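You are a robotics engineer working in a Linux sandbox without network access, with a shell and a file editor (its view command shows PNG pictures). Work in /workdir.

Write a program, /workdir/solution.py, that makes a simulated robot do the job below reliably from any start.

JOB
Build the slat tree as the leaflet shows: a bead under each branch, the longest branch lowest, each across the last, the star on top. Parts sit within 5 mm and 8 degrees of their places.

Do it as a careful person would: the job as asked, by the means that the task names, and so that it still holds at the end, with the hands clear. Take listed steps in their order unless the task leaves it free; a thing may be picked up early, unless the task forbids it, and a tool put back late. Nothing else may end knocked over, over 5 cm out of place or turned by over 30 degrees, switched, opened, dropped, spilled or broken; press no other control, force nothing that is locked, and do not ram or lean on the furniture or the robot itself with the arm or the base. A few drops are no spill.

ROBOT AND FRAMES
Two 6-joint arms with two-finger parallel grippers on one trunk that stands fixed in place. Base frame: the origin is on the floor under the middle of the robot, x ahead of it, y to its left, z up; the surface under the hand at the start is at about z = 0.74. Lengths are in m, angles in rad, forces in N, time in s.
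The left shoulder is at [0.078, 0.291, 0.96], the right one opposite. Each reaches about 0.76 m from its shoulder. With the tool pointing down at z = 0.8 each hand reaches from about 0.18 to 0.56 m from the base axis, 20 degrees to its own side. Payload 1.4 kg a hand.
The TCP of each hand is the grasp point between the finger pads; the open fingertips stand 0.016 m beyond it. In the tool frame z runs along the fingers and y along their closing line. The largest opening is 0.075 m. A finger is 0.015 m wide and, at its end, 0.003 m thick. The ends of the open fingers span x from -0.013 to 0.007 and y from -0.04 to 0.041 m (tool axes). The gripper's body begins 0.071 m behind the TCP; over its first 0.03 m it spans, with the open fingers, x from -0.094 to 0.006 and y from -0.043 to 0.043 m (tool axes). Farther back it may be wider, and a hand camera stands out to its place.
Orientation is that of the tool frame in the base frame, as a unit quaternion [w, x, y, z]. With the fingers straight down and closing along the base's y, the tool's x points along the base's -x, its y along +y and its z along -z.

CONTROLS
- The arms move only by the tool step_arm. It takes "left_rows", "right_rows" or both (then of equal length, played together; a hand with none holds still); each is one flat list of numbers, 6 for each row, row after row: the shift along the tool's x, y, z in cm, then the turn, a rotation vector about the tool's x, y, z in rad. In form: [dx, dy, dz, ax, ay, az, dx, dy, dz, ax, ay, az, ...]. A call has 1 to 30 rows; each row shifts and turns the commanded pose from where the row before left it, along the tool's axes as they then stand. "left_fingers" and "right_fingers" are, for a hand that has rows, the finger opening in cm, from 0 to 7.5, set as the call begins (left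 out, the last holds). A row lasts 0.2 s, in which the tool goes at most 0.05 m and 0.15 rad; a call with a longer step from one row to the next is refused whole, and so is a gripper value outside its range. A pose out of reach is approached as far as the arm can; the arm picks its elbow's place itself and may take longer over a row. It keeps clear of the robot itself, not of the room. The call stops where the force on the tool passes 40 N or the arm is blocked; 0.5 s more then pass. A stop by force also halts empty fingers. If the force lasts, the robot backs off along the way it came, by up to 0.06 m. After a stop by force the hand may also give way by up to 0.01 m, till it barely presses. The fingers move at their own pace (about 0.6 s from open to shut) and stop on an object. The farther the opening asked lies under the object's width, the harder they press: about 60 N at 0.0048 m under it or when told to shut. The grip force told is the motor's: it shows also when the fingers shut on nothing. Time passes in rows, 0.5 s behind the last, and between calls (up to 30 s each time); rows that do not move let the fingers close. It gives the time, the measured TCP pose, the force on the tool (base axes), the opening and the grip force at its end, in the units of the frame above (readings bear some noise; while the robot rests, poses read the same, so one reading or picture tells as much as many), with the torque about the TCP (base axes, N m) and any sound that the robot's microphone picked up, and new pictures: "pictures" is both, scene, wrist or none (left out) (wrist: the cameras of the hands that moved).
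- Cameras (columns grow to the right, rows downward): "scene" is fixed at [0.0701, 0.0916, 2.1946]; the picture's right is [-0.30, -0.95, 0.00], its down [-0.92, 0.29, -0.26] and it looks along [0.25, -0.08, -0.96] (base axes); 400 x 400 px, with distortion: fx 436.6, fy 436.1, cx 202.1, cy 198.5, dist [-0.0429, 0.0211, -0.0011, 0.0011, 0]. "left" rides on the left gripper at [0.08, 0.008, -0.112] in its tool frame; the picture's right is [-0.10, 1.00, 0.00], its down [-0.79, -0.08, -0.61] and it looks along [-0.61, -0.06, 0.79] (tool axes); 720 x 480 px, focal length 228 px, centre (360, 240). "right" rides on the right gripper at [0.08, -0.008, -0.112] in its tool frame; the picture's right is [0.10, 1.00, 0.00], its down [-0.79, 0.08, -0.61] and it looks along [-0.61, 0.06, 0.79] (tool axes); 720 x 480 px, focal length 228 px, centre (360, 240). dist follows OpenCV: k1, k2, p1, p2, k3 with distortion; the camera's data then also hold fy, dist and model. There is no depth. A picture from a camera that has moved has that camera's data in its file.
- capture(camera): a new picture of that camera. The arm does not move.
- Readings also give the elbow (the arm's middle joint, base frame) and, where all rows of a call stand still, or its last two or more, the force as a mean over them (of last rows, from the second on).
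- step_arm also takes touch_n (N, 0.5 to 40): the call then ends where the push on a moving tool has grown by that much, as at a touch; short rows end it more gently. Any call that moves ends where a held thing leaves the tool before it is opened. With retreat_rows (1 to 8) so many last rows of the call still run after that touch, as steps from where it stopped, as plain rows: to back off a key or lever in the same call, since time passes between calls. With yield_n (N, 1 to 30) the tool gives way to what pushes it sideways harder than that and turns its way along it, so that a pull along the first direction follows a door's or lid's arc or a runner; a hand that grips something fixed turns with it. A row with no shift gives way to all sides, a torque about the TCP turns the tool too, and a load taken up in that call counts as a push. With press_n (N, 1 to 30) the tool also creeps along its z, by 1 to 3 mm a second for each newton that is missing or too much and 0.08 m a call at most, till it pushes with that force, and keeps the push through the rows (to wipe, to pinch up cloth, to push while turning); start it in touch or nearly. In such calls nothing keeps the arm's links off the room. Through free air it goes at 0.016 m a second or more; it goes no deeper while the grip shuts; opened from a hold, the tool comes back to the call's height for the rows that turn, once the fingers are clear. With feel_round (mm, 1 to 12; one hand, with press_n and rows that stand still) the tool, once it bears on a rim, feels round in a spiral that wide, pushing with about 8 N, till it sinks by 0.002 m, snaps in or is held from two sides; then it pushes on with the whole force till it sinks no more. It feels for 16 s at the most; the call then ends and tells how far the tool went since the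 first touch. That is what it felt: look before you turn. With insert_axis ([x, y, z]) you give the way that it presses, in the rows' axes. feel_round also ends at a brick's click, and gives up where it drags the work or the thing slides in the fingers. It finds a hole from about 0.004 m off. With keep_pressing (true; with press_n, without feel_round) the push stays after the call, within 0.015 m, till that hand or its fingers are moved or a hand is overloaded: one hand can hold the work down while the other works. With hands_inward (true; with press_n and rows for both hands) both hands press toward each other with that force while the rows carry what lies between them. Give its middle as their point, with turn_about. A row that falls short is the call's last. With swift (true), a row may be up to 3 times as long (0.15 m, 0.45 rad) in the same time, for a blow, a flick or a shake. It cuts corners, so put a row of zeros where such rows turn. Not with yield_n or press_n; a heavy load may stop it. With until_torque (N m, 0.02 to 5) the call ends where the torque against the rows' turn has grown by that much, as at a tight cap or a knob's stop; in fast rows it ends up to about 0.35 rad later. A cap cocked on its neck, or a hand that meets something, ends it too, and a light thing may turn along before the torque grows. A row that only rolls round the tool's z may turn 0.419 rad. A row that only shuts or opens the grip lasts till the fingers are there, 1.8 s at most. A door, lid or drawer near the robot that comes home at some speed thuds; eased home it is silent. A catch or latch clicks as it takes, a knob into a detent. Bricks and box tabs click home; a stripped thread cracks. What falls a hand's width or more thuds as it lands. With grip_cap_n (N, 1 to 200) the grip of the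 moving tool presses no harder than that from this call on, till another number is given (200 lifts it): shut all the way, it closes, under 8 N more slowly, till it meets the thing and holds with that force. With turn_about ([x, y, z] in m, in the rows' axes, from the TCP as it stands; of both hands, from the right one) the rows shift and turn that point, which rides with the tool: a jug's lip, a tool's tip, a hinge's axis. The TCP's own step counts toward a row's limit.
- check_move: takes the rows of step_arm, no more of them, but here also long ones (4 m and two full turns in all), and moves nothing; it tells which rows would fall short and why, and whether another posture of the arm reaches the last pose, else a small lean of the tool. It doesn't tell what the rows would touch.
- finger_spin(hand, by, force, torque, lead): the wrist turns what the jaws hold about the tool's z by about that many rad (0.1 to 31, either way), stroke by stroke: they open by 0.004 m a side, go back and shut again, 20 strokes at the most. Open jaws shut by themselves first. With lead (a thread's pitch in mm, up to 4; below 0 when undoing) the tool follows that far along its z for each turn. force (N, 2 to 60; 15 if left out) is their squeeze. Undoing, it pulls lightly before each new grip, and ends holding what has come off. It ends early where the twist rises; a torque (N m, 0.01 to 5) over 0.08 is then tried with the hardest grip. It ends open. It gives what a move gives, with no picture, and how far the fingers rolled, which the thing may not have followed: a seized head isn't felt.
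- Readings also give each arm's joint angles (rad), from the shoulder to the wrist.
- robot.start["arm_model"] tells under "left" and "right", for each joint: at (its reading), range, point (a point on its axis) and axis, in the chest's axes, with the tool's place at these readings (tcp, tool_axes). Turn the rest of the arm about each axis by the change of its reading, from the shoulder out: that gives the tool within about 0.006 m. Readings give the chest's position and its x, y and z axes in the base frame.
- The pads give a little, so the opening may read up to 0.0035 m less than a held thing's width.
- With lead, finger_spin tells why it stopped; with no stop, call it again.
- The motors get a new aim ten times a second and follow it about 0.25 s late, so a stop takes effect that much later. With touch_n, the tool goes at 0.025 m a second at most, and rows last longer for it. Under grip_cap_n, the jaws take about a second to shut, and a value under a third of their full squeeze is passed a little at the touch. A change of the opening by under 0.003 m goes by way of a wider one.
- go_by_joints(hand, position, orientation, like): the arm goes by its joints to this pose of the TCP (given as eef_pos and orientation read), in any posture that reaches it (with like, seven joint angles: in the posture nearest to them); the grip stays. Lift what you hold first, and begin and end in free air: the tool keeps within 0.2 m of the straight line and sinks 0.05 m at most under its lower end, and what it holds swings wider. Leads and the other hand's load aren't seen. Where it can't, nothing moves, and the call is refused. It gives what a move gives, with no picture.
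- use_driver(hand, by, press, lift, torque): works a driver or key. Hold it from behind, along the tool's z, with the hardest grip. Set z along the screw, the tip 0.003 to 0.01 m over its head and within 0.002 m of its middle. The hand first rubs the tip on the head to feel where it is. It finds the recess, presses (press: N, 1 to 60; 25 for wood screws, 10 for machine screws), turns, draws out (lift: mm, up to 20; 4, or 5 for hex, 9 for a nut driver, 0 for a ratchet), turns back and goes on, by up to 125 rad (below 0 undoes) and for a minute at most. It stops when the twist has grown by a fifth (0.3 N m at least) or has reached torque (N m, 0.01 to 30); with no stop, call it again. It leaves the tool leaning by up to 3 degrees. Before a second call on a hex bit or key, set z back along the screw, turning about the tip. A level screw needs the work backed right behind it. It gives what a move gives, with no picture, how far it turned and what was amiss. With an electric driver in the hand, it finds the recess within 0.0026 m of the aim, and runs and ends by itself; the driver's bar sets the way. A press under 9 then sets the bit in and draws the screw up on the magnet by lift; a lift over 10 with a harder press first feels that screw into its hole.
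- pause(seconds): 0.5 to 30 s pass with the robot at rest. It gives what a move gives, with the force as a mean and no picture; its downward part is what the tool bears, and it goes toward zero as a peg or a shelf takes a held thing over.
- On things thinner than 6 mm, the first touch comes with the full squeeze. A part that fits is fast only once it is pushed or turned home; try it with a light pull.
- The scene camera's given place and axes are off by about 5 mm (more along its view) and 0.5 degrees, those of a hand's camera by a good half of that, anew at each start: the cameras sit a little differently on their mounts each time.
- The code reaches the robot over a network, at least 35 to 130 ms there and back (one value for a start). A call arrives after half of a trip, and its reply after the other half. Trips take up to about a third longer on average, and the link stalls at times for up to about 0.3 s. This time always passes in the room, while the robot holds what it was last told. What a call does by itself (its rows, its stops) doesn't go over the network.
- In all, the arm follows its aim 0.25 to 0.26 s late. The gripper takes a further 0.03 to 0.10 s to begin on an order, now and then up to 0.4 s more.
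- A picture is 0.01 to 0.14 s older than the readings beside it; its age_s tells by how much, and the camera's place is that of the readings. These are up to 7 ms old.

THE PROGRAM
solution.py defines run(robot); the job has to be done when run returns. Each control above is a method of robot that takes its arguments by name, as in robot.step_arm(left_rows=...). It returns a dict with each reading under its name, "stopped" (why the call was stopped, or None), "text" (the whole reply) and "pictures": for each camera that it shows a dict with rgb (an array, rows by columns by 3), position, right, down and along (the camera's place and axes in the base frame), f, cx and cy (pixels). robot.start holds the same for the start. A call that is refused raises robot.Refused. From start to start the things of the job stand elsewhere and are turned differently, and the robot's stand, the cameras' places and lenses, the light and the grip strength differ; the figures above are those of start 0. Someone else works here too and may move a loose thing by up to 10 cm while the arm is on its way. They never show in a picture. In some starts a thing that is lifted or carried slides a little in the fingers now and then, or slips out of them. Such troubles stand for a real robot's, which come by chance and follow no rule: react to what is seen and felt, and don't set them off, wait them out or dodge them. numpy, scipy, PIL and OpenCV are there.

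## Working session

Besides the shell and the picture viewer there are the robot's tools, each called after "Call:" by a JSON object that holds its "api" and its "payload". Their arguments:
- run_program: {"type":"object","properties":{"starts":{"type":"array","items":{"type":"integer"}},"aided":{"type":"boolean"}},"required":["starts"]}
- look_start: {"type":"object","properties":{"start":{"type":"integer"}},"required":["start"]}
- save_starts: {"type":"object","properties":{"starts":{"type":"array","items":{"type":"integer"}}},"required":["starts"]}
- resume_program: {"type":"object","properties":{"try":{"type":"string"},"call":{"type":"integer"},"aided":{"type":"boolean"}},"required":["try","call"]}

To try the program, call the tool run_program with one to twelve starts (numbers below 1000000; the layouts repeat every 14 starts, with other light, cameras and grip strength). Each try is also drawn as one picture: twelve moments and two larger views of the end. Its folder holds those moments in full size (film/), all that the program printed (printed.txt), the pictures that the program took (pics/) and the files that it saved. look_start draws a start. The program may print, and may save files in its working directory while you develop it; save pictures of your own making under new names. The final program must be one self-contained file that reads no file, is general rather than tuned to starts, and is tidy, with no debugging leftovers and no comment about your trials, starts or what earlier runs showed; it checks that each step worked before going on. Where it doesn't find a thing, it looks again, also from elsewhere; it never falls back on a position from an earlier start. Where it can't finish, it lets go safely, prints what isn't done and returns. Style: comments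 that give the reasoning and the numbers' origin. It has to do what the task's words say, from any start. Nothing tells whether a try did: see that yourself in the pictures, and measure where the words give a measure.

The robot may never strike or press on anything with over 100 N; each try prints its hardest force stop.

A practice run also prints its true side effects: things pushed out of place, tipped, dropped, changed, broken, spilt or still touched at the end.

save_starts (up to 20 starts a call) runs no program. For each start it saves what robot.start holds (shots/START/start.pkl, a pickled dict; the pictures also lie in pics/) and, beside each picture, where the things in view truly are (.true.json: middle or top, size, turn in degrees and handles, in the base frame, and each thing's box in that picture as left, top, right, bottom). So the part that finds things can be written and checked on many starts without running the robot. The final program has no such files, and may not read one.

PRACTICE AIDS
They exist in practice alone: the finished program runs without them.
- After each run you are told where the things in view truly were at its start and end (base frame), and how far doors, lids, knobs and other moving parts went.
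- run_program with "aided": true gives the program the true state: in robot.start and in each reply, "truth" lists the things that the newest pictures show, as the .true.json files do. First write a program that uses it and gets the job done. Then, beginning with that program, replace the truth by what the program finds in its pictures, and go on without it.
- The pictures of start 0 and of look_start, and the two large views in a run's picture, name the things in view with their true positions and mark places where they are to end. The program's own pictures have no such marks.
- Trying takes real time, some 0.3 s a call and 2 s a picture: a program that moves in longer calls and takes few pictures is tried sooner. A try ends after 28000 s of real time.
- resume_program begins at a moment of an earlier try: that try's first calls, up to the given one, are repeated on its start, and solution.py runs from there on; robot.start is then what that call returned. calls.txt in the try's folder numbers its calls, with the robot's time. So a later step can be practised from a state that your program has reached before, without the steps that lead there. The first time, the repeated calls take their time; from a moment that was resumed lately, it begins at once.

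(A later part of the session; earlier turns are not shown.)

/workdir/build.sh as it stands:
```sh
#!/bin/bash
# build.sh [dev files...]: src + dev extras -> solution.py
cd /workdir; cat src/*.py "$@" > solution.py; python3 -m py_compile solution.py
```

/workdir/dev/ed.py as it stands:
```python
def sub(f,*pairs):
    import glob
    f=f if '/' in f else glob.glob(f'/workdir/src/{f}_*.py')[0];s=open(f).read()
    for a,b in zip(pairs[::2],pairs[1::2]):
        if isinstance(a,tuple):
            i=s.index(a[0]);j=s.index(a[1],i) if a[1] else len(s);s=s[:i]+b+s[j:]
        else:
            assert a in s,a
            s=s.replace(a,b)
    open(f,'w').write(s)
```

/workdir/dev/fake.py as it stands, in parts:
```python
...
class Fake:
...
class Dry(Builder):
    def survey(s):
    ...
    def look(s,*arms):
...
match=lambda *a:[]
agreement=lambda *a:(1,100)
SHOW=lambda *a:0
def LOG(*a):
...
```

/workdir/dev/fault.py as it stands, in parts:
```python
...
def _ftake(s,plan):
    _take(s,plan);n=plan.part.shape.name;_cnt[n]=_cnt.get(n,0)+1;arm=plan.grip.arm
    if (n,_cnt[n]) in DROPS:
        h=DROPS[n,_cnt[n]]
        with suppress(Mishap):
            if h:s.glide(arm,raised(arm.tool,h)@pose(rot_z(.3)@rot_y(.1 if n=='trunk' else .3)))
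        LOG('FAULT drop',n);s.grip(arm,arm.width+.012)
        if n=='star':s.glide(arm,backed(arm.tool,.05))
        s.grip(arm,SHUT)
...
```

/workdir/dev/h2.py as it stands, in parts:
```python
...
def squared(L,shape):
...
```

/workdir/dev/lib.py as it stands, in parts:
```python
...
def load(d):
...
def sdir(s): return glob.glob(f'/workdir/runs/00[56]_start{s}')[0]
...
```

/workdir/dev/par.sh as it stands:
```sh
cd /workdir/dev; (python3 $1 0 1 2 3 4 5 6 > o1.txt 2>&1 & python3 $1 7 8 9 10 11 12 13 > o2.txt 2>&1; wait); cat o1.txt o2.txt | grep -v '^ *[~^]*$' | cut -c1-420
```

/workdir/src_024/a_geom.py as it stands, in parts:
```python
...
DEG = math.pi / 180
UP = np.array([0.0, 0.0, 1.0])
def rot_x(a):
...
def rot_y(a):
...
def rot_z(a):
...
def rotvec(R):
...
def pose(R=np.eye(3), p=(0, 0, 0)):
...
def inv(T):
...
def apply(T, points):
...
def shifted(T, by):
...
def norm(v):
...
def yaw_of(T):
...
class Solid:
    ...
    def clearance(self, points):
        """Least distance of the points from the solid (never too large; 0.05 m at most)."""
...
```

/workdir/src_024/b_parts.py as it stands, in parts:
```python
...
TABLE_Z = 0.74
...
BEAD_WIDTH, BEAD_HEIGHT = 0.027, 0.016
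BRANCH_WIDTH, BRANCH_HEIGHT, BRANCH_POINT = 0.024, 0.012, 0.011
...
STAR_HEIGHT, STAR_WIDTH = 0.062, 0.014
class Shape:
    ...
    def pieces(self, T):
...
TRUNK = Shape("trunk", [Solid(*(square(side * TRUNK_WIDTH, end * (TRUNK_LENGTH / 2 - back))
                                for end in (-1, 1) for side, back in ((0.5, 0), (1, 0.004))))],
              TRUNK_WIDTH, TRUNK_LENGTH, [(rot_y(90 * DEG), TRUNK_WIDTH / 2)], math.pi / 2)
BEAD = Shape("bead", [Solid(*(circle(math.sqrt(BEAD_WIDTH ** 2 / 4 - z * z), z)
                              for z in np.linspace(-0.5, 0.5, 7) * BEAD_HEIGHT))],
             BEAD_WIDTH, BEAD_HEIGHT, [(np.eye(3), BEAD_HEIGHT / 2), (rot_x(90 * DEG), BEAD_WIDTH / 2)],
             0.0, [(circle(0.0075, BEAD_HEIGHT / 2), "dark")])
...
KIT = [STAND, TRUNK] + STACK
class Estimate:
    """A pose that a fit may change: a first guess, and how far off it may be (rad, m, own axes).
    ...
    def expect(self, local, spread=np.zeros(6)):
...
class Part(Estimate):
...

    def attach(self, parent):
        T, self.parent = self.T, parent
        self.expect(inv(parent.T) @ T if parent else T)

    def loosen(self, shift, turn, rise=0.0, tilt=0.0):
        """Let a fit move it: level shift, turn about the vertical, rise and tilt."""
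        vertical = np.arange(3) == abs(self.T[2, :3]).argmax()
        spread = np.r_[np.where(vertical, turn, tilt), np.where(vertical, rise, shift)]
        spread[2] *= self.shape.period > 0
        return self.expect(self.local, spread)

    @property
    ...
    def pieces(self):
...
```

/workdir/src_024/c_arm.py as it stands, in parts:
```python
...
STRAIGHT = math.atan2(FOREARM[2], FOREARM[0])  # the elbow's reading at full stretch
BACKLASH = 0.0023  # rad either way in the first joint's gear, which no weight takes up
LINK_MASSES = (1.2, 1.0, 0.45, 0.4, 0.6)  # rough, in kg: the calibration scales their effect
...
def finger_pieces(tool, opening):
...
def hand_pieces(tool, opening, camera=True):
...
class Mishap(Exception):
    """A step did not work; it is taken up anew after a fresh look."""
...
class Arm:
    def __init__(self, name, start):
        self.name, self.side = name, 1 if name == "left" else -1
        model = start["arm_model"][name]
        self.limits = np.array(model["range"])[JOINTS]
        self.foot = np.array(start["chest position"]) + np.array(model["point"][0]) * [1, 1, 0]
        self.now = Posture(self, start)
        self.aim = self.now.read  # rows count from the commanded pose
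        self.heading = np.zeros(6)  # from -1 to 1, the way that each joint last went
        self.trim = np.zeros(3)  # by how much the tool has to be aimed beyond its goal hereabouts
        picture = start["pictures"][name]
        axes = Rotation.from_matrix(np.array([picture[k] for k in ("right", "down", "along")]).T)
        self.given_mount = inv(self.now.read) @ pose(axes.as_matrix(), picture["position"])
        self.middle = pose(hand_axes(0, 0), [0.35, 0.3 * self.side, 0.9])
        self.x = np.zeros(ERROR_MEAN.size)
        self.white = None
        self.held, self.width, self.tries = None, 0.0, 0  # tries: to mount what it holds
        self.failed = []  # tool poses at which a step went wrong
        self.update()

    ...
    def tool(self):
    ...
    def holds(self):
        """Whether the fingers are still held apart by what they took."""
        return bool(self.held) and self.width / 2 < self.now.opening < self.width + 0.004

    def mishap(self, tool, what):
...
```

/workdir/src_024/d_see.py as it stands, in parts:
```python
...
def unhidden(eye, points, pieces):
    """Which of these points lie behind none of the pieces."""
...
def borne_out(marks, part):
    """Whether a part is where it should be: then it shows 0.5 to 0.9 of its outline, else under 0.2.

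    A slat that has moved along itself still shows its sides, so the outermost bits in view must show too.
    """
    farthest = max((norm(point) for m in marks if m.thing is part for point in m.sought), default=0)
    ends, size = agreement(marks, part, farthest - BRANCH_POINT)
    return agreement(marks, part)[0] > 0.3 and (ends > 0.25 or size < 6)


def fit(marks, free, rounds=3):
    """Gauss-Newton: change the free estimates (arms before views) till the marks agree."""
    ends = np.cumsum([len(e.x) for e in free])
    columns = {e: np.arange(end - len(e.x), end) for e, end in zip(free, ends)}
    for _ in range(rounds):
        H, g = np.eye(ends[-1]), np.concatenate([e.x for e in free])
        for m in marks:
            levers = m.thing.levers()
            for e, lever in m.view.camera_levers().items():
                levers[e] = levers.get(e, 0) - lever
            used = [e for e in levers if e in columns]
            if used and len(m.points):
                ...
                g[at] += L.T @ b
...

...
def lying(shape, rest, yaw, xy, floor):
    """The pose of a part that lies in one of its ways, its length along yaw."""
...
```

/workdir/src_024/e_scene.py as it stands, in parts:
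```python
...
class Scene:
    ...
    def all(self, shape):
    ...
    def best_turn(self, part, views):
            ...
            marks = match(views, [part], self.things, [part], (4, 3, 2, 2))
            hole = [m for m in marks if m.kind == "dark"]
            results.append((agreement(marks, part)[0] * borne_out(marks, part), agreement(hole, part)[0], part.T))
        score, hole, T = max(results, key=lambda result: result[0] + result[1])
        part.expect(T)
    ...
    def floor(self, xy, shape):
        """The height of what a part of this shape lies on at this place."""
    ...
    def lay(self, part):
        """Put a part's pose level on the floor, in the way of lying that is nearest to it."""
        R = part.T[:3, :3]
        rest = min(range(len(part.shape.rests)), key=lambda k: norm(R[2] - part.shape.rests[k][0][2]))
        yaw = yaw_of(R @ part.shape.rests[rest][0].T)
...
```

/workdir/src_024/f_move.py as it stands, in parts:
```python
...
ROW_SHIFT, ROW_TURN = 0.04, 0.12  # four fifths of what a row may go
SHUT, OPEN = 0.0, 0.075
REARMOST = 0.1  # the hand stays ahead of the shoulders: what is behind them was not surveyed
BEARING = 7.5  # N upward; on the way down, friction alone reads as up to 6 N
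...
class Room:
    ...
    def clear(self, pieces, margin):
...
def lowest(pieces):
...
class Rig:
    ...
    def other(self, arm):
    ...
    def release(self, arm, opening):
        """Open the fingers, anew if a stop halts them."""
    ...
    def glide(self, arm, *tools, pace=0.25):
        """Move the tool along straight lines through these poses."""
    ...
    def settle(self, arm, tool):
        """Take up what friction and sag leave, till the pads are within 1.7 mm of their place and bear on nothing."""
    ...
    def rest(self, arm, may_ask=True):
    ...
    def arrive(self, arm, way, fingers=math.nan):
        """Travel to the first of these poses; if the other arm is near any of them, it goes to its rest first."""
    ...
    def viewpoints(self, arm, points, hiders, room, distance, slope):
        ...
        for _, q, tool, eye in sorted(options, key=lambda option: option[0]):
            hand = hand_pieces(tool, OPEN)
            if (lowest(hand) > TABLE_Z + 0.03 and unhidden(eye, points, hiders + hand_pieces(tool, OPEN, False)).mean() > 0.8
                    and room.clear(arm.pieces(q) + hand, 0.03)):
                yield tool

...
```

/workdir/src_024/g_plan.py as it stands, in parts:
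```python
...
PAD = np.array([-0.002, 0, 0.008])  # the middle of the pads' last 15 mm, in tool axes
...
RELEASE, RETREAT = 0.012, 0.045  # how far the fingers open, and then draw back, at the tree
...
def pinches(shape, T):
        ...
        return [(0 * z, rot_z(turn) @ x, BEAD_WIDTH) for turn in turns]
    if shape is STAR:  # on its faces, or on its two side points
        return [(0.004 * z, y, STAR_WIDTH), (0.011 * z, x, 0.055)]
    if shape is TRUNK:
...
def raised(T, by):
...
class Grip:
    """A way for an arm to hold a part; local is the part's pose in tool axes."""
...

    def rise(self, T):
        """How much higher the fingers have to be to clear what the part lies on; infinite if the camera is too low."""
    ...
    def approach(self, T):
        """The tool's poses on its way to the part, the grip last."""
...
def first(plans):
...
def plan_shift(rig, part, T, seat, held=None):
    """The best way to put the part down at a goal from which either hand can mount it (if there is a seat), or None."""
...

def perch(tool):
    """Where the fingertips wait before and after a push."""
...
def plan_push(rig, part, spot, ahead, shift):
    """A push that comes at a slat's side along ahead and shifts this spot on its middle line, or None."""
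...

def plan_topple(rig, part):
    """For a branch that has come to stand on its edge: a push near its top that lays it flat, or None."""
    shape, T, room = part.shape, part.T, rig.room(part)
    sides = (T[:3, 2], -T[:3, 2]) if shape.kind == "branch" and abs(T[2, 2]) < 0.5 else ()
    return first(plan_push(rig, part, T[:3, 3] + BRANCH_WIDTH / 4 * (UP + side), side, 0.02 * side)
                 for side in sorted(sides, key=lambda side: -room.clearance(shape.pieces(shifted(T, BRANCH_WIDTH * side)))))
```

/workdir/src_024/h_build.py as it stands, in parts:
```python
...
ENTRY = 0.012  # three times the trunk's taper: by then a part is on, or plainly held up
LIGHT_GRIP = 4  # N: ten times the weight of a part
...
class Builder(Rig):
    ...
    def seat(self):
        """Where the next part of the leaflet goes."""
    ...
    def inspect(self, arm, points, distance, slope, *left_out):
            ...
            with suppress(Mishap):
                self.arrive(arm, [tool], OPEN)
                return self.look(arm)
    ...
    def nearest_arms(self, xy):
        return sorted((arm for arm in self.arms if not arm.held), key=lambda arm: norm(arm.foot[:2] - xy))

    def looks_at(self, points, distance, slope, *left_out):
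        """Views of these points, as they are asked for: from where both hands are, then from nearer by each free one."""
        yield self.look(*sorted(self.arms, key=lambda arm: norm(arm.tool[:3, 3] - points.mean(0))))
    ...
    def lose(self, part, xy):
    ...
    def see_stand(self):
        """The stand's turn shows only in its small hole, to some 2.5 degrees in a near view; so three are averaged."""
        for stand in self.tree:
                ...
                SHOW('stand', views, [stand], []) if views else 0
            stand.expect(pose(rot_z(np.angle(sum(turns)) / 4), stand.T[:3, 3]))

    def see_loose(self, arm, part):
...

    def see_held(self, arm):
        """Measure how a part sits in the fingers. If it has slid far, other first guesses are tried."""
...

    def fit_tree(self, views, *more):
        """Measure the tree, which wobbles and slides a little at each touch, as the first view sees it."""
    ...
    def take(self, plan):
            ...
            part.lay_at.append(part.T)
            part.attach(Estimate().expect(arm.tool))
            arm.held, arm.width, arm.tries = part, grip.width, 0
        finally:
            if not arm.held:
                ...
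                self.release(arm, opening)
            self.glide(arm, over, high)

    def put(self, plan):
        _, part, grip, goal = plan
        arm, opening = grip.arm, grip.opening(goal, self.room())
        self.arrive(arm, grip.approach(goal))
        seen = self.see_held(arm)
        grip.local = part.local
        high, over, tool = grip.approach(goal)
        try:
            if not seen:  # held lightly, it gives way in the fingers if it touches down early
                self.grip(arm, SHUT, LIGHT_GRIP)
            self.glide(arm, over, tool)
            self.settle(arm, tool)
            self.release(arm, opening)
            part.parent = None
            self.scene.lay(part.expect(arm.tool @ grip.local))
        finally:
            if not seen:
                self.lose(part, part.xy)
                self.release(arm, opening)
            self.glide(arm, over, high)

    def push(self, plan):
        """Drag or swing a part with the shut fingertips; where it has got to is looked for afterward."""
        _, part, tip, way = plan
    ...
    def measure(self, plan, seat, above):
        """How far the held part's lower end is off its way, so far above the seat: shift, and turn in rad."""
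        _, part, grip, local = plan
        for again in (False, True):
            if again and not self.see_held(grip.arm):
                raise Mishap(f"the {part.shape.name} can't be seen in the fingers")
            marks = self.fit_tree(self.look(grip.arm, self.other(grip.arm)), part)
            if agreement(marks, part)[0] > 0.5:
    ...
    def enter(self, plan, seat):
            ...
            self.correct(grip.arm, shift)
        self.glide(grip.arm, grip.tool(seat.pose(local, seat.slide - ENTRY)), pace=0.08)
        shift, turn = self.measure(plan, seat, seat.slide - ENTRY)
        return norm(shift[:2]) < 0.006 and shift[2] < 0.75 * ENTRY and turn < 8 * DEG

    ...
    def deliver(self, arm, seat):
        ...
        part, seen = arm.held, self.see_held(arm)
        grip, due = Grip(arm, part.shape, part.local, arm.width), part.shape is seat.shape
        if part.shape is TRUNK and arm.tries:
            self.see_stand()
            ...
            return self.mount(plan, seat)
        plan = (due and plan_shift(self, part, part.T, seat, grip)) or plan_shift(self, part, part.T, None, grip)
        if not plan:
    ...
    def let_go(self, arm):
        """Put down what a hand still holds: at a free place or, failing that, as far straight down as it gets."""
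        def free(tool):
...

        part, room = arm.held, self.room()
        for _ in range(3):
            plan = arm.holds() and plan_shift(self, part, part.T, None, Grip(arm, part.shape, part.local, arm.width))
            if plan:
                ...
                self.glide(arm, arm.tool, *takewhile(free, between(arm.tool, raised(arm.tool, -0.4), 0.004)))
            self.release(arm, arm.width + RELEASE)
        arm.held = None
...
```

```bash
cd /workdir/dev; cat > e10.py <<'E'
from ed import sub
sub('b','''[(np.eye(3), BEAD_HEIGHT / 2), (rot_x(90 * DEG), BEAD_WIDTH / 2)],''','''[(np.eye(3), BEAD_HEIGHT / 2), (rot_x(65 * DEG), 0.012)],''',
('    def attach(self','    def loosen'),'',
'''        spread = np.r_[np.where(vertical, turn, tilt), np.where(vertical, rise, shift)]
        spread[2] *= self.shape.period > 0
        return self.expect(self.local, spread)
''','''        return self.allow(self.local, np.where(vertical, turn, tilt), np.where(vertical, rise, shift))

    def pinch(self, local, shift, turn):
        """Let a fit slide and turn it between the pads; across them it is held to 0.5 mm and a degree."""
        across = abs(local[1, :3]) > 0.9
        return self.allow(local, np.where(across, turn, 0.015), np.where(across, 0.0005, shift))

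    def allow(self, local, turns, shifts):
        return self.expect(local, np.r_[turns * [1, 1, self.shape.period > 0], shifts])
''')
sub('c','''        self.held, self.width, self.tries = None, 0.0, 0  # tries: to mount what it holds
''','''        self.held, self.taken = None, None  # a part, and the grip with which it was taken
        self.tries, self.drift = 0, np.zeros(3)  # to mount that part, and the level miss of the last one
''',
'''        return bool(self.held) and self.width / 2 < self.now.opening < self.width + 0.004
''','''        return bool(self.held) and self.taken.width / 2 < self.now.opening < self.taken.width + 0.004

    def widest(self):
        """The fingers' opening for a look: the wider, the less they hide."""
        return self.now.opening if self.held else OPEN
''',
'''BACKLASH = 0.0023''','''SHUT, OPEN = 0.0, 0.075
BACKLASH = 0.0023''')
sub('d',('    farthest = max((norm(point)','def fit('),'''    # A branch's end is its point; the blunt trunk's is its last 2 mm.
    end, needed, few = (0.002, 0.4, 3) if part.shape is TRUNK else (BRANCH_POINT, 0.25, 6)
    farthest = max((norm(point) for m in marks if m.thing is part for point in m.sought), default=0)
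    ends, size = agreement(marks, part, farthest - end)
    return agreement(marks, part)[0] > 0.3 and (ends > needed or size < few)


''')
sub('e','''            hole = [m for m in marks if m.kind == "dark"]
            results.append((agreement(marks, part)[0] * borne_out(marks, part), agreement(hole, part)[0], part.T))
''','''            score = agreement(marks, part)[0] * borne_out(marks, part)
            hole, size = agreement([m for m in marks if m.kind == "dark"], part)
            results.append((score, hole if size else score - 0.2, part.T))  # seen edge-on, the outline has to do
''',
'''key=lambda k: norm(R[2] - part.shape.rests[k][0][2]))''','''key=lambda k: abs(abs(R[2, 2]) - abs(part.shape.rests[k][0][2, 2])))''')
sub('f','''SHUT, OPEN = 0.0, 0.075
''','',
'''            hand = hand_pieces(tool, OPEN)
            if (lowest(hand) > TABLE_Z + 0.03 and unhidden(eye, points, hiders + hand_pieces(tool, OPEN, False)).mean() > 0.8
                    and room.clear(arm.pieces(q) + hand, 0.03)):
''','''            pieces, hand = arm.pieces(q) + finger_pieces(tool, arm.widest()), hand_pieces(tool, arm.widest(), False)
            if (lowest(pieces) > TABLE_Z + 0.03 and unhidden(eye, points, hiders + hand).mean() > 0.8
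                    and room.clear(pieces, 0.03)):
''')
sub('g','[(0.004 * z, y, STAR_WIDTH)','[(0.008 * z, y, STAR_WIDTH)',
'# on its faces, or on its two side points','# on its faces, clear of the socket, or on its two side points',
'''    def rise(self, T):''','''    def slid(self, local):
        return Grip(self.arm, self.shape, local, self.width)

    def closed(self, T):
        """The grip that has come about with the tool where it is: the pads have squared and centred the part."""
        spin = math.remainder(math.atan2(self.local[1, 1], self.local[1, 0]), math.pi / 2)  # a bead's axes may lie any way
        return self.slid(pose(self.local[:3, :3] @ rot_z(spin), (inv(self.arm.tool) @ T)[:3, 3] * [1, 0, 1]))

    def rise(self, T):''',
'''def perch(tool):''','''def plan_put(rig, arm, seat=None):
    """A way to put down what a hand holds; if the part has slid so that there is none, one for the grip as it was taken."""
    part = arm.held
    return first(plan_shift(rig, part, part.T, goal, grip)
                 for grip in (arm.taken.slid(part.local), arm.taken) for goal in dict.fromkeys([seat, None]))


def perch(tool):''',
('def plan_topple',None),'''def plan_topple(rig, part):
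    """For a branch or bead that has come to stand on its side: a push near its top that lays it flat, or None."""
    shape, T, room = part.shape, part.T, rig.room(part)
    turns = (0, 180, 30, 210, -30, 150) if shape is BEAD else (0, 180)
    sides = [rot_z(yaw_of(T) + turn * DEG)[:, 1] for turn in turns] if shape.rims and abs(T[2, 2]) < 0.9 else []
    sides.sort(key=lambda side: -room.clearance(shape.pieces(shifted(T, shape.width * side))))
    return first(plan_push(rig, part, T[:3, 3] + shape.width / 4 * (UP + side), side, 0.02 * side) for side in sides)


''')
sub('h','hand_pieces(tool, OPEN, False))','hand_pieces(tool, arm.widest(), False))',
'self.arrive(arm, [tool], OPEN)','self.arrive(arm, [tool], arm.widest())',
'''        return sorted((arm for arm in self.arms if not arm.held), key=lambda arm: norm(arm.foot[:2] - xy))
''','''        return sorted(self.arms, key=lambda arm: (bool(arm.held), norm(arm.foot[:2] - xy)))
''',
'then from nearer by each free one.','then from nearer by each.',
'so three are averaged.','the middle one of three counts.',
'''            stand.expect(pose(rot_z(np.angle(sum(turns)) / 4), stand.T[:3, 3]))
''','''            middle = min(turns, key=lambda turn: abs(np.subtract(turns, turn)).sum())
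            stand.expect(pose(rot_z(np.angle(middle) / 4), stand.T[:3, 3]))
''',
('    def see_held','    def fit_tree'),'''    def see_held(self, arm, *watchers):
        """Measure how a part sits in the fingers; tells whether it is seen there."""
        def attempt(bonus, guess, shift, turn, reaches):
            marks = match(views, [part], self.tree, views[1:] + [part.pinch(guess, shift, turn)], reaches)
            return agreement(marks, part)[0] + bonus, part.local

        views, part = self.look(arm, *watchers), arm.held
        if not arm.holds():
            arm.held = None
            self.lose(part, arm.tool[:2, 3])
            raise Mishap(f"the {part.shape.name} has slipped out")
        # Most likely it sits as it was taken. A thing of its colour behind it can spoil a fifth
        # of its outline, so a slide is believed only where it fits better by that much.
        before = part.local
        results = [attempt(0.2, arm.taken.local, 0.002, 0.03, (4, 3, 2, 2))]
        for x, z, turn in sorted(product((0, -0.007, 0.007), (0, -0.007, 0.007), (0, -0.3, 0.3)), key=np.count_nonzero):
            slid = pose(rot_y(turn), PAD + [x, 0, z]) @ pose(p=-PAD) @ before
            results.append(attempt(-0.05 * np.count_nonzero([x, z, turn]), slid, 0.004, 0.1, (10, 6, 3, 2, 2)))
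            score, local = max(results, key=lambda result: result[0])
            if score > 0.8:  # no false fit shows that much
                break
        seen, tilt = score > 0.55, 0.02 if part.shape is BEAD else 0.05  # a bead's outline tells little about its tilt
        part.pinch(local if seen else before, 0.003, tilt)
        SHOW('held', views, [part], [])
        LOG('in hand', len(results), results[0][0] - 0.2, score, (local - arm.taken.local)[:3, 3] * 1e3, rotvec(local[:3, :3] @ arm.taken.local[:3, :3].T) / DEG)
        return seen

''',
'''            part.attach(Estimate().expect(arm.tool))
            arm.held, arm.width, arm.tries = part, grip.width, 0
''','''            arm.held, arm.taken, arm.tries, arm.drift = part, grip.closed(part.T), 0, np.zeros(3)
            part.expect(arm.taken.local).parent = Estimate().expect(arm.tool)
''',
('        self.arrive(arm, grip.approach(goal))','            self.glide(arm, over, high)\n\n    def push'),'''        high, over, tool = grip.approach(goal)
        hang = lowest(part.shape.pieces(goal)) - lowest(part.shape.pieces(tool @ part.local))
        self.arrive(arm, [raised(high, max(hang, 0)), over, tool])
        as_planned = self.see_held(arm) and abs(apply(part.local - grip.local, part.shape.corners)).max() < 0.006
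        try:
            if not as_planned:  # held lightly, it gives way in the fingers if it touches down early
                self.grip(arm, SHUT, LIGHT_GRIP)
            self.glide(arm, over, tool)
            self.settle(arm, tool)
            self.release(arm, opening)
            part.parent = None
            self.scene.lay(part.expect(arm.tool @ grip.local))
        finally:
            if not as_planned:
                self.lose(part, part.xy)
                self.release(arm, opening)
''',
'not self.see_held(grip.arm):','not self.see_held(*arms):',
'''        for again in (False, True):
''','''        arms = grip.arm, self.other(grip.arm)
        for again in (False, True):
''',
'self.look(grip.arm, self.other(grip.arm)), part)','self.look(*arms), part)',
'''        self.glide(grip.arm, grip.tool(seat.pose(local, seat.slide - ENTRY)), pace=0.08)
        shift, turn = self.measure(plan, seat, seat.slide - ENTRY)
''','''        # In the same posture friction leads the hand astray the same way, so an earlier miss is made up for.
        self.glide(grip.arm, shifted(grip.tool(seat.pose(local, seat.slide - ENTRY)), -grip.arm.drift), pace=0.08)
        shift, turn = self.measure(plan, seat, seat.slide - ENTRY)
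        grip.arm.drift = np.clip(grip.arm.drift + shift * [1, 1, 0], -0.003, 0.003)
''',
'''        grip, due = Grip(arm, part.shape, part.local, arm.width), part.shape is seat.shape
''','''        grip, due = arm.taken.slid(part.local), part.shape is seat.shape
''',
'''(due and plan_shift(self, part, part.T, seat, grip)) or plan_shift(self, part, part.T, None, grip)''','plan_put(self, arm, seat if due else None)',
'''at a free place or, failing that, as far straight down as it gets.''','''at a free place or, failing that, as low as it gets under its rest.''',
'''        part, room = arm.held, self.room()
''','''        room = self.room()
''',
'plan_shift(self, part, part.T, None, Grip(arm, part.shape, part.local, arm.width))','plan_put(self, arm)',
'''            with suppress(Mishap):
                self.glide(arm, arm.tool, *take''','''            with suppress(Mishap):
                self.rest(arm)
            with suppress(Mishap):
                self.glide(arm, arm.tool, *take''',
'arm.width + RELEASE','arm.taken.width + RELEASE')
E
python3 e10.py; grep -n "arm.width\|attach" ../src/*.py fake.py fault.py; cat fake.py
```

```text
fault.py:15:        LOG('FAULT drop',n);s.grip(arm,arm.width+.012)
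"""Planning dry run: perfect robot, no pictures."""
from lib import *
class Fake:
    class Refused(Exception):pass
    def __init__(s,st):
        s.start=st;s.arms={n:Arm(n,st) for n in('left','right')};s.w={n:.075 for n in s.arms};s.n=0;s.rows=0;s.hold=None
    def reply(s):
        r={'stopped':None}
        for n,a in s.arms.items():
            x,y,z,w=Rotation.from_matrix(a.aim[:3,:3]).as_quat();T=a.frames(a.solve(a.aim)[0]-FRICTION_LAG*s.rig.arms[n=='right'].heading)[-1];x,y,z,w=Rotation.from_matrix(T[:3,:3]).as_quat()
            r.update({n+'_orientation':[w,x,y,z],n+'_eef_pos':T[:3,3],n+'_gripper_width':s.w[n],n+'_contact_force':[0,0,0]})
        return r
    def step_arm(s,**k):
        s.n+=1
        for n,a in s.arms.items():
            R=np.reshape(k.get(n+'_rows',[]),(-1,6));assert len(R)<=30;s.rows+=len(R)
            for row in R:
                assert norm(row[:3])<=5 and norm(row[3:])<=.15,row;a.aim=a.aim@pose(rot(row[3:]),row[:3]/100)
            if n+'_fingers' in k:s.w[n]=k[n+'_fingers']/100 or s.hold
        return s.reply()
    def go_by_joints(s,**k):s.arms[k['hand']].aim=s.rig.arms[k['hand']=='right'].aim;return s.reply()
    def capture(s,**k):s.n+=1;return s.reply()
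class Dry(Builder):
    def survey(s):
        c=pickle.load(open(f'/workdir/dev/cal{s.layout}.pkl','rb'))
        for a,x in zip(s.arms,c['x']):a.x=x;a.update()
        S=s.scene;S.parts=[Part(KIT[k],T) for k,T in c['parts']];S.trays=c['trays'];S.fixtures+=[Part(TRAY,T) for T in S.trays]+[Part(BOARD,T) for T in c['boards']]+[Part(CHEST,c['chest'])];S.area=c['area']
        if s.layout==2:S.parts.append(S.lay(Part(BEAD,pose(p=[.158,-.482,.75]))))
    def look(s,*arms):
        V=[Estimate().expect(arm.tool) for arm in arms];s.robot.n+=1
        for arm,v in zip(arms,V):
            v.arm=arm
            if arm.held:arm.held.parent=v
        return V
    def take(s,plan):
        s.robot.hold=plan.grip.width;return super().take(plan)
    def push(s,plan):
        p=plan.part;T=p.T;s.robot.hold=0.;super().push(plan);s.scene.parts.append(p)
        tip=apply(plan.grip.tool(T),PAD)
        if norm(tip[:2]-T[:2,3])<.02:p.expect(plan.goal[-1])
        else:
            h=T[:3,0]*p.shape.length/2;h*=np.sign(h@(tip-T[:3,3]));pv=T[:3,3]-.5*h;p.expect(pose(rot_z(.55*np.sign(np.cross(h,(plan.goal[-1]-T)[:3,3])[2])),pv)@pose(p=-pv)@T)
        s.inspect(s.nearest_arms(p.xy)[0],circle(0.02, TABLE_Z + 0.02, 6) + [*p.xy, 0], 0.28, 55 * DEG, *s.scene.parts) or print('NOVIEW')
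match=lambda *a:[]
agreement=lambda *a:(1,100)
SHOW=lambda *a:0
def LOG(*a):
    if a[0] in('put','push','clear','MISHAP','NO WATCH'):print(*a[:2],end='; ',flush=True)
import lib;lib.borne_out=lambda *a:True;lib.match,lib.agreement,lib.SHOW,lib.LOG=match,agreement,SHOW,LOG
if __name__=='__main__':
  for s in map(int,sys.argv[1:]):
    R=Fake(load(sdir(s))[0][2]);B=Dry(R);R.rig=B;B.layout=s;t=time.time();print(s,end=': ')
    lib.MAX_MISHAPS=3;B.search=lambda *a:0;B.build();B.finish();print('TREE',len(B.tree),end=' ')
    print('calls',R.n,'rows',R.rows,f'{time.time()-t:.0f}s')
```

```bash
cd /workdir/dev; sed -i 's/arm.width+/arm.taken.width+/' fault.py; python3 - <<'E'
from ed import sub
sub('h','seen, tilt = score > 0.55','seen, tilt = score > 0.6')
E
cat > h7.py <<'E'
from h2 import *
class B(Builder):
    def __init__(s):s.tree=[]
    def look(s,*a):return [s.v]
b=B();lib.SHOW=lambda *a:0;O=[];lib.LOG=lambda *a:O.append(a)
for r in D:
    v=b.v=r['v'];v.maps=v.maps.astype(np.float32);sh=KIT[r['shape']];a=v.arm
    L=squared(r['nom'],sh);S=pose(rot_z(math.remainder(math.atan2(L[1,1],L[1,0]),math.pi/2)))
    a.taken=Grip(a,sh,L@S,a.now.opening);a.held=Part(sh,(L if np.allclose(r['before'],r['nom']) or r['i']>530 else r['before'])@S,v)
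    seen=b.see_held(a);o=O[-1]
    if not seen or o[1]>2 or abs(o[2]+.2-o[3])>1e-6:print(r['s'],r['i'],sh.name,seen,*o[1:])
E
python3 h7.py; bash par.sh fake.py
```

```text
29 147 bead True 28 0.5527055194863271 0.752705519486327 [-0.112  0.267 -1.043] [-0.034 -1.969  0.031]
29 433 114 mm branch True 2 0.41096574772731403 0.8617558810431362 [-1.54  -0.094 12.789] [-0.009 -8.623 -0.208]
29 436 114 mm branch True 2 0.3710136585458563 0.8837980054673593 [-1.569  0.003 12.86 ] [-0.631 -9.826 -0.357]
29 530 92 mm branch True 28 0.5067654675257474 0.7067654675257473 [ 0.373 -0.088 -0.61 ] [-0.186 -1.987  0.151]
31 346 bead True 28 0.5419787551786068 0.7419787551786068 [ 0.273 -0.081 -0.198] [ 0.121 -4.203 -0.127]
33 391 92 mm branch True 2 0.5510863335193423 0.8378524114502791 [5.172 0.031 2.692] [-0.267 10.209  0.101]
38 415 48 mm branch True 28 0.5708611019682084 0.7708611019682083 [-0.474 -0.032  1.104] [-0.195  0.305 -0.292]
38 417 48 mm branch True 28 0.5419932263299629 0.7419932263299629 [-0.39   0.063  1.15 ] [-0.534  1.699 -0.062]
0: put bead; put 70 mm branch; TREE 17 calls 415 rows 2932 36s
1: put bead; push 158 mm branch; put 158 mm branch; put 114 mm branch; push 92 mm branch; put 92 mm branch; put 70 mm branch; put bead; put star; TREE 17 calls 520 rows 3604 42s
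2: put bead; push 136 mm branch; push 136 mm branch; push 136 mm branch; put bead; put 70 mm branch; put bead; TREE 17 calls 497 rows 3871 42s
3: put bead; put 70 mm branch; push 48 mm branch; TREE 17 calls 426 rows 2825 28s
4: put bead; push 180 mm branch; put 158 mm branch; put 114 mm branch; TREE 17 calls 445 rows 3065 30s
5: put trunk; put bead; push 158 mm branch; push 114 mm branch; TREE 17 calls 425 rows 2840 23s
6: put bead; push 158 mm branch; put 136 mm branch; put 48 mm branch; TREE 17 calls 437 rows 3050 26s
7: put bead; push bead; push 48 mm branch; TREE 17 calls 418 rows 2806 25s
8: put bead; push 180 mm branch; push 158 mm branch; push 92 mm branch; put 92 mm branch; put 70 mm branch; put 48 mm branch; TREE 17 calls 477 rows 3166 43s
9: put bead; put 114 mm branch; put bead; put star; TREE 17 calls 446 rows 3093 28s
10: put trunk; put bead; put 48 mm branch; TREE 17 calls 421 rows 2775 29s
11: put bead; put 180 mm branch; put 92 mm branch; NO WATCH; put 70 mm branch; push 48 mm branch; TREE 17 calls 464 rows 3301 33s
12: put bead; push 158 mm branch; put 158 mm branch; put 136 mm branch; put 114 mm branch; put 70 mm branch; TREE 17 calls 469 rows 3140 22s
13: put bead; put 114 mm branch; put 70 mm branch; push 48 mm branch; TREE 17 calls 432 rows 2901 25s
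```

```bash
cd /workdir/dev; grep -c "NO WATCH" ../runs/024*/log.txt; grep -A12 "NO WATCH" ../runs/024*/log.txt | cut -c1-170 | head -30; cat > h8.py <<'E'
from fake import *
for s in map(int,sys.argv[1:]):
    R=Fake(load(sdir(s))[0][2]);B=Dry(R);R.rig=B;B.layout=s;B.survey();rng=np.random.default_rng(s);o=[];t=time.time()
    for p in B.scene.all(BEAD)[:4]:
        T=p.T;p.expect(lying(BEAD,1,rng.uniform(0,6.28),p.xy,B.scene.floor(p.xy,BEAD)))
        a=plan_shift(B,p,p.T,None);b=plan_topple(B,p);o.append((bool(a),bool(b)));p.expect(T)
    print(s,o,round(time.time()-t))
E
bash par.sh h8.py
```

```text
../runs/024_start28/log.txt:0
../runs/024_start29/log.txt:1
../runs/024_start30/log.txt:0
../runs/024_start31/log.txt:0
../runs/024_start32/log.txt:0
../runs/024_start33/log.txt:0
../runs/024_start34/log.txt:0
../runs/024_start35/log.txt:0
../runs/024_start36/log.txt:0
../runs/024_start37/log.txt:0
../runs/024_start38/log.txt:0
../runs/024_start39/log.txt:1
../runs/024_start29/log.txt:[535 108s] NO WATCH
../runs/024_start29/log.txt-[539 108s] tree stand 0.70/164 | trunk 0.92/162 | branch 0.65/45
../runs/024_start29/log.txt-[539 108s] off 0.02 [ 3.13 -5.42 -4.28] [0.11 0.77 1.7 ] [2.3 6.5 1.4]
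../runs/024_start29/log.txt-[539 108s] MISHAP the right hand can't reach a pose
../runs/024_start29/log.txt-[540 108s] held branch 0.88/32
../runs/024_start29/log.txt-[540 108s] in hand 1 [-0.93  0.28  1.54] [-0.48  0.33 -0.72]
../runs/024_start29/log.txt-[540 109s] MISHAP there is no place to put the 92 mm branch down
../runs/024_start29/log.txt-[541 109s] held branch 0.92/31
../runs/024_start29/log.txt-[541 109s] in hand 1 [ 0.17 -0.18 -0.35] [-0.82 -0.21  0.03]
../runs/024_start29/log.txt-[541 110s] MISHAP there is no place to put the 92 mm branch down
../runs/024_start29/log.txt-[542 110s] held branch 0.89/30
../runs/024_start29/log.txt-[542 110s] in hand 1 [-0.51  0.35  0.97] [-0.29  0.23 -0.2 ]
../runs/024_start29/log.txt-[542 111s] MISHAP there is no place to put the 92 mm branch down
--
../runs/024_start39/log.txt:[469 68s] NO WATCH
../runs/024_start39/log.txt-[473 69s] tree stand 0.74/115 | trunk 0.95/60 | branch 0.96/36
../runs/024_start39/log.txt-[473 69s] off 0.02 [-1.12 -1.89 -2.27] [0.22 0.65 0.63] [5.9 0.1 1.6]
../runs/024_start39/log.txt-[475 69s] tree stand 0.77/125 | trunk 0.88/51 | branch 0.89/37
../runs/024_start39/log.txt-[475 69s] off 0.007 [ 1.22 -1.62 -1.32] [ 0.29  0.13 -0.76] [ 6.  -2.1  3.3]
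../runs/024_start39/log.txt-[477 69s] tree stand 0.77/124 | trunk 0.88/52 | branch 0.89/38
../runs/024_start39/log.txt-[477 69s] off 0.007 [-1.45 -0.8   0.23] [-0.29  0.43  0.82] [-3.9  1.  -2.7]
../runs/024_start39/log.txt-[479 69s] tree stand 0.78/125 | trunk 0.88/52 | branch 0.88/38
../runs/024_start39/log.txt-[479 69s] off 0.007 [ 1.49 -0.1  -2.09] [ 0.34  0.39 -0.3 ] [ 7.5 -1.4  2.6]
../runs/024_start39/log.txt-[481 70s] tree stand 0.78/146 | trunk 0.82/35 | branch 0.87/38
../runs/024_start39/log.txt-[481 70s] off -0.012 [0.92 0.95 1.86] [ 0.03  0.48 -0.4 ] [ 1.8 -0.8  2.1]
../runs/024_start39/log.txt-[482 70s] down 0.0205 [ 0.76 -1.06  0.8 ] [0.1 0.1 3.2] 0.0229
../runs/024_start39/log.txt-[483 70s] down 0.0 [ 0.23  2.3  -0.51] [3.8 0.3 3.3] 0.0229
0 [(True, True), (False, True), (True, True), (True, True)] 4
1 [(False, True), (True, True), (True, True), (True, True)] 4
2 [(False, True), (False, True), (False, True), (False, True)] 9
3 [(False, True), (False, True), (False, True), (False, True)] 9
4 [(True, True), (True, True), (True, True), (False, True)] 4
5 [(True, True), (False, True), (True, True), (False, True)] 1
6 [(True, True), (False, True), (False, True), (False, True)] 9
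7 [(True, True), (True, True), (True, True), (False, True)] 2
8 [(False, True), (True, True), (False, True), (False, True)] 7
9 [(True, True), (False, True), (True, True), (True, True)] 4
10 [(True, True), (False, True), (True, True), (False, True)] 5
11 [(False, True), (False, True), (True, True), (False, True)] 8
12 [(False, True), (True, True), (False, True), (False, True)] 7
13 [(True, True), (False, True), (False, True), (False, True)] 5
```

```bash
cd /workdir; ./build.sh dev/dbg.py dev/rec.py; rm -rf src_025; cp -r src src_025
```

```text
(no output)
```

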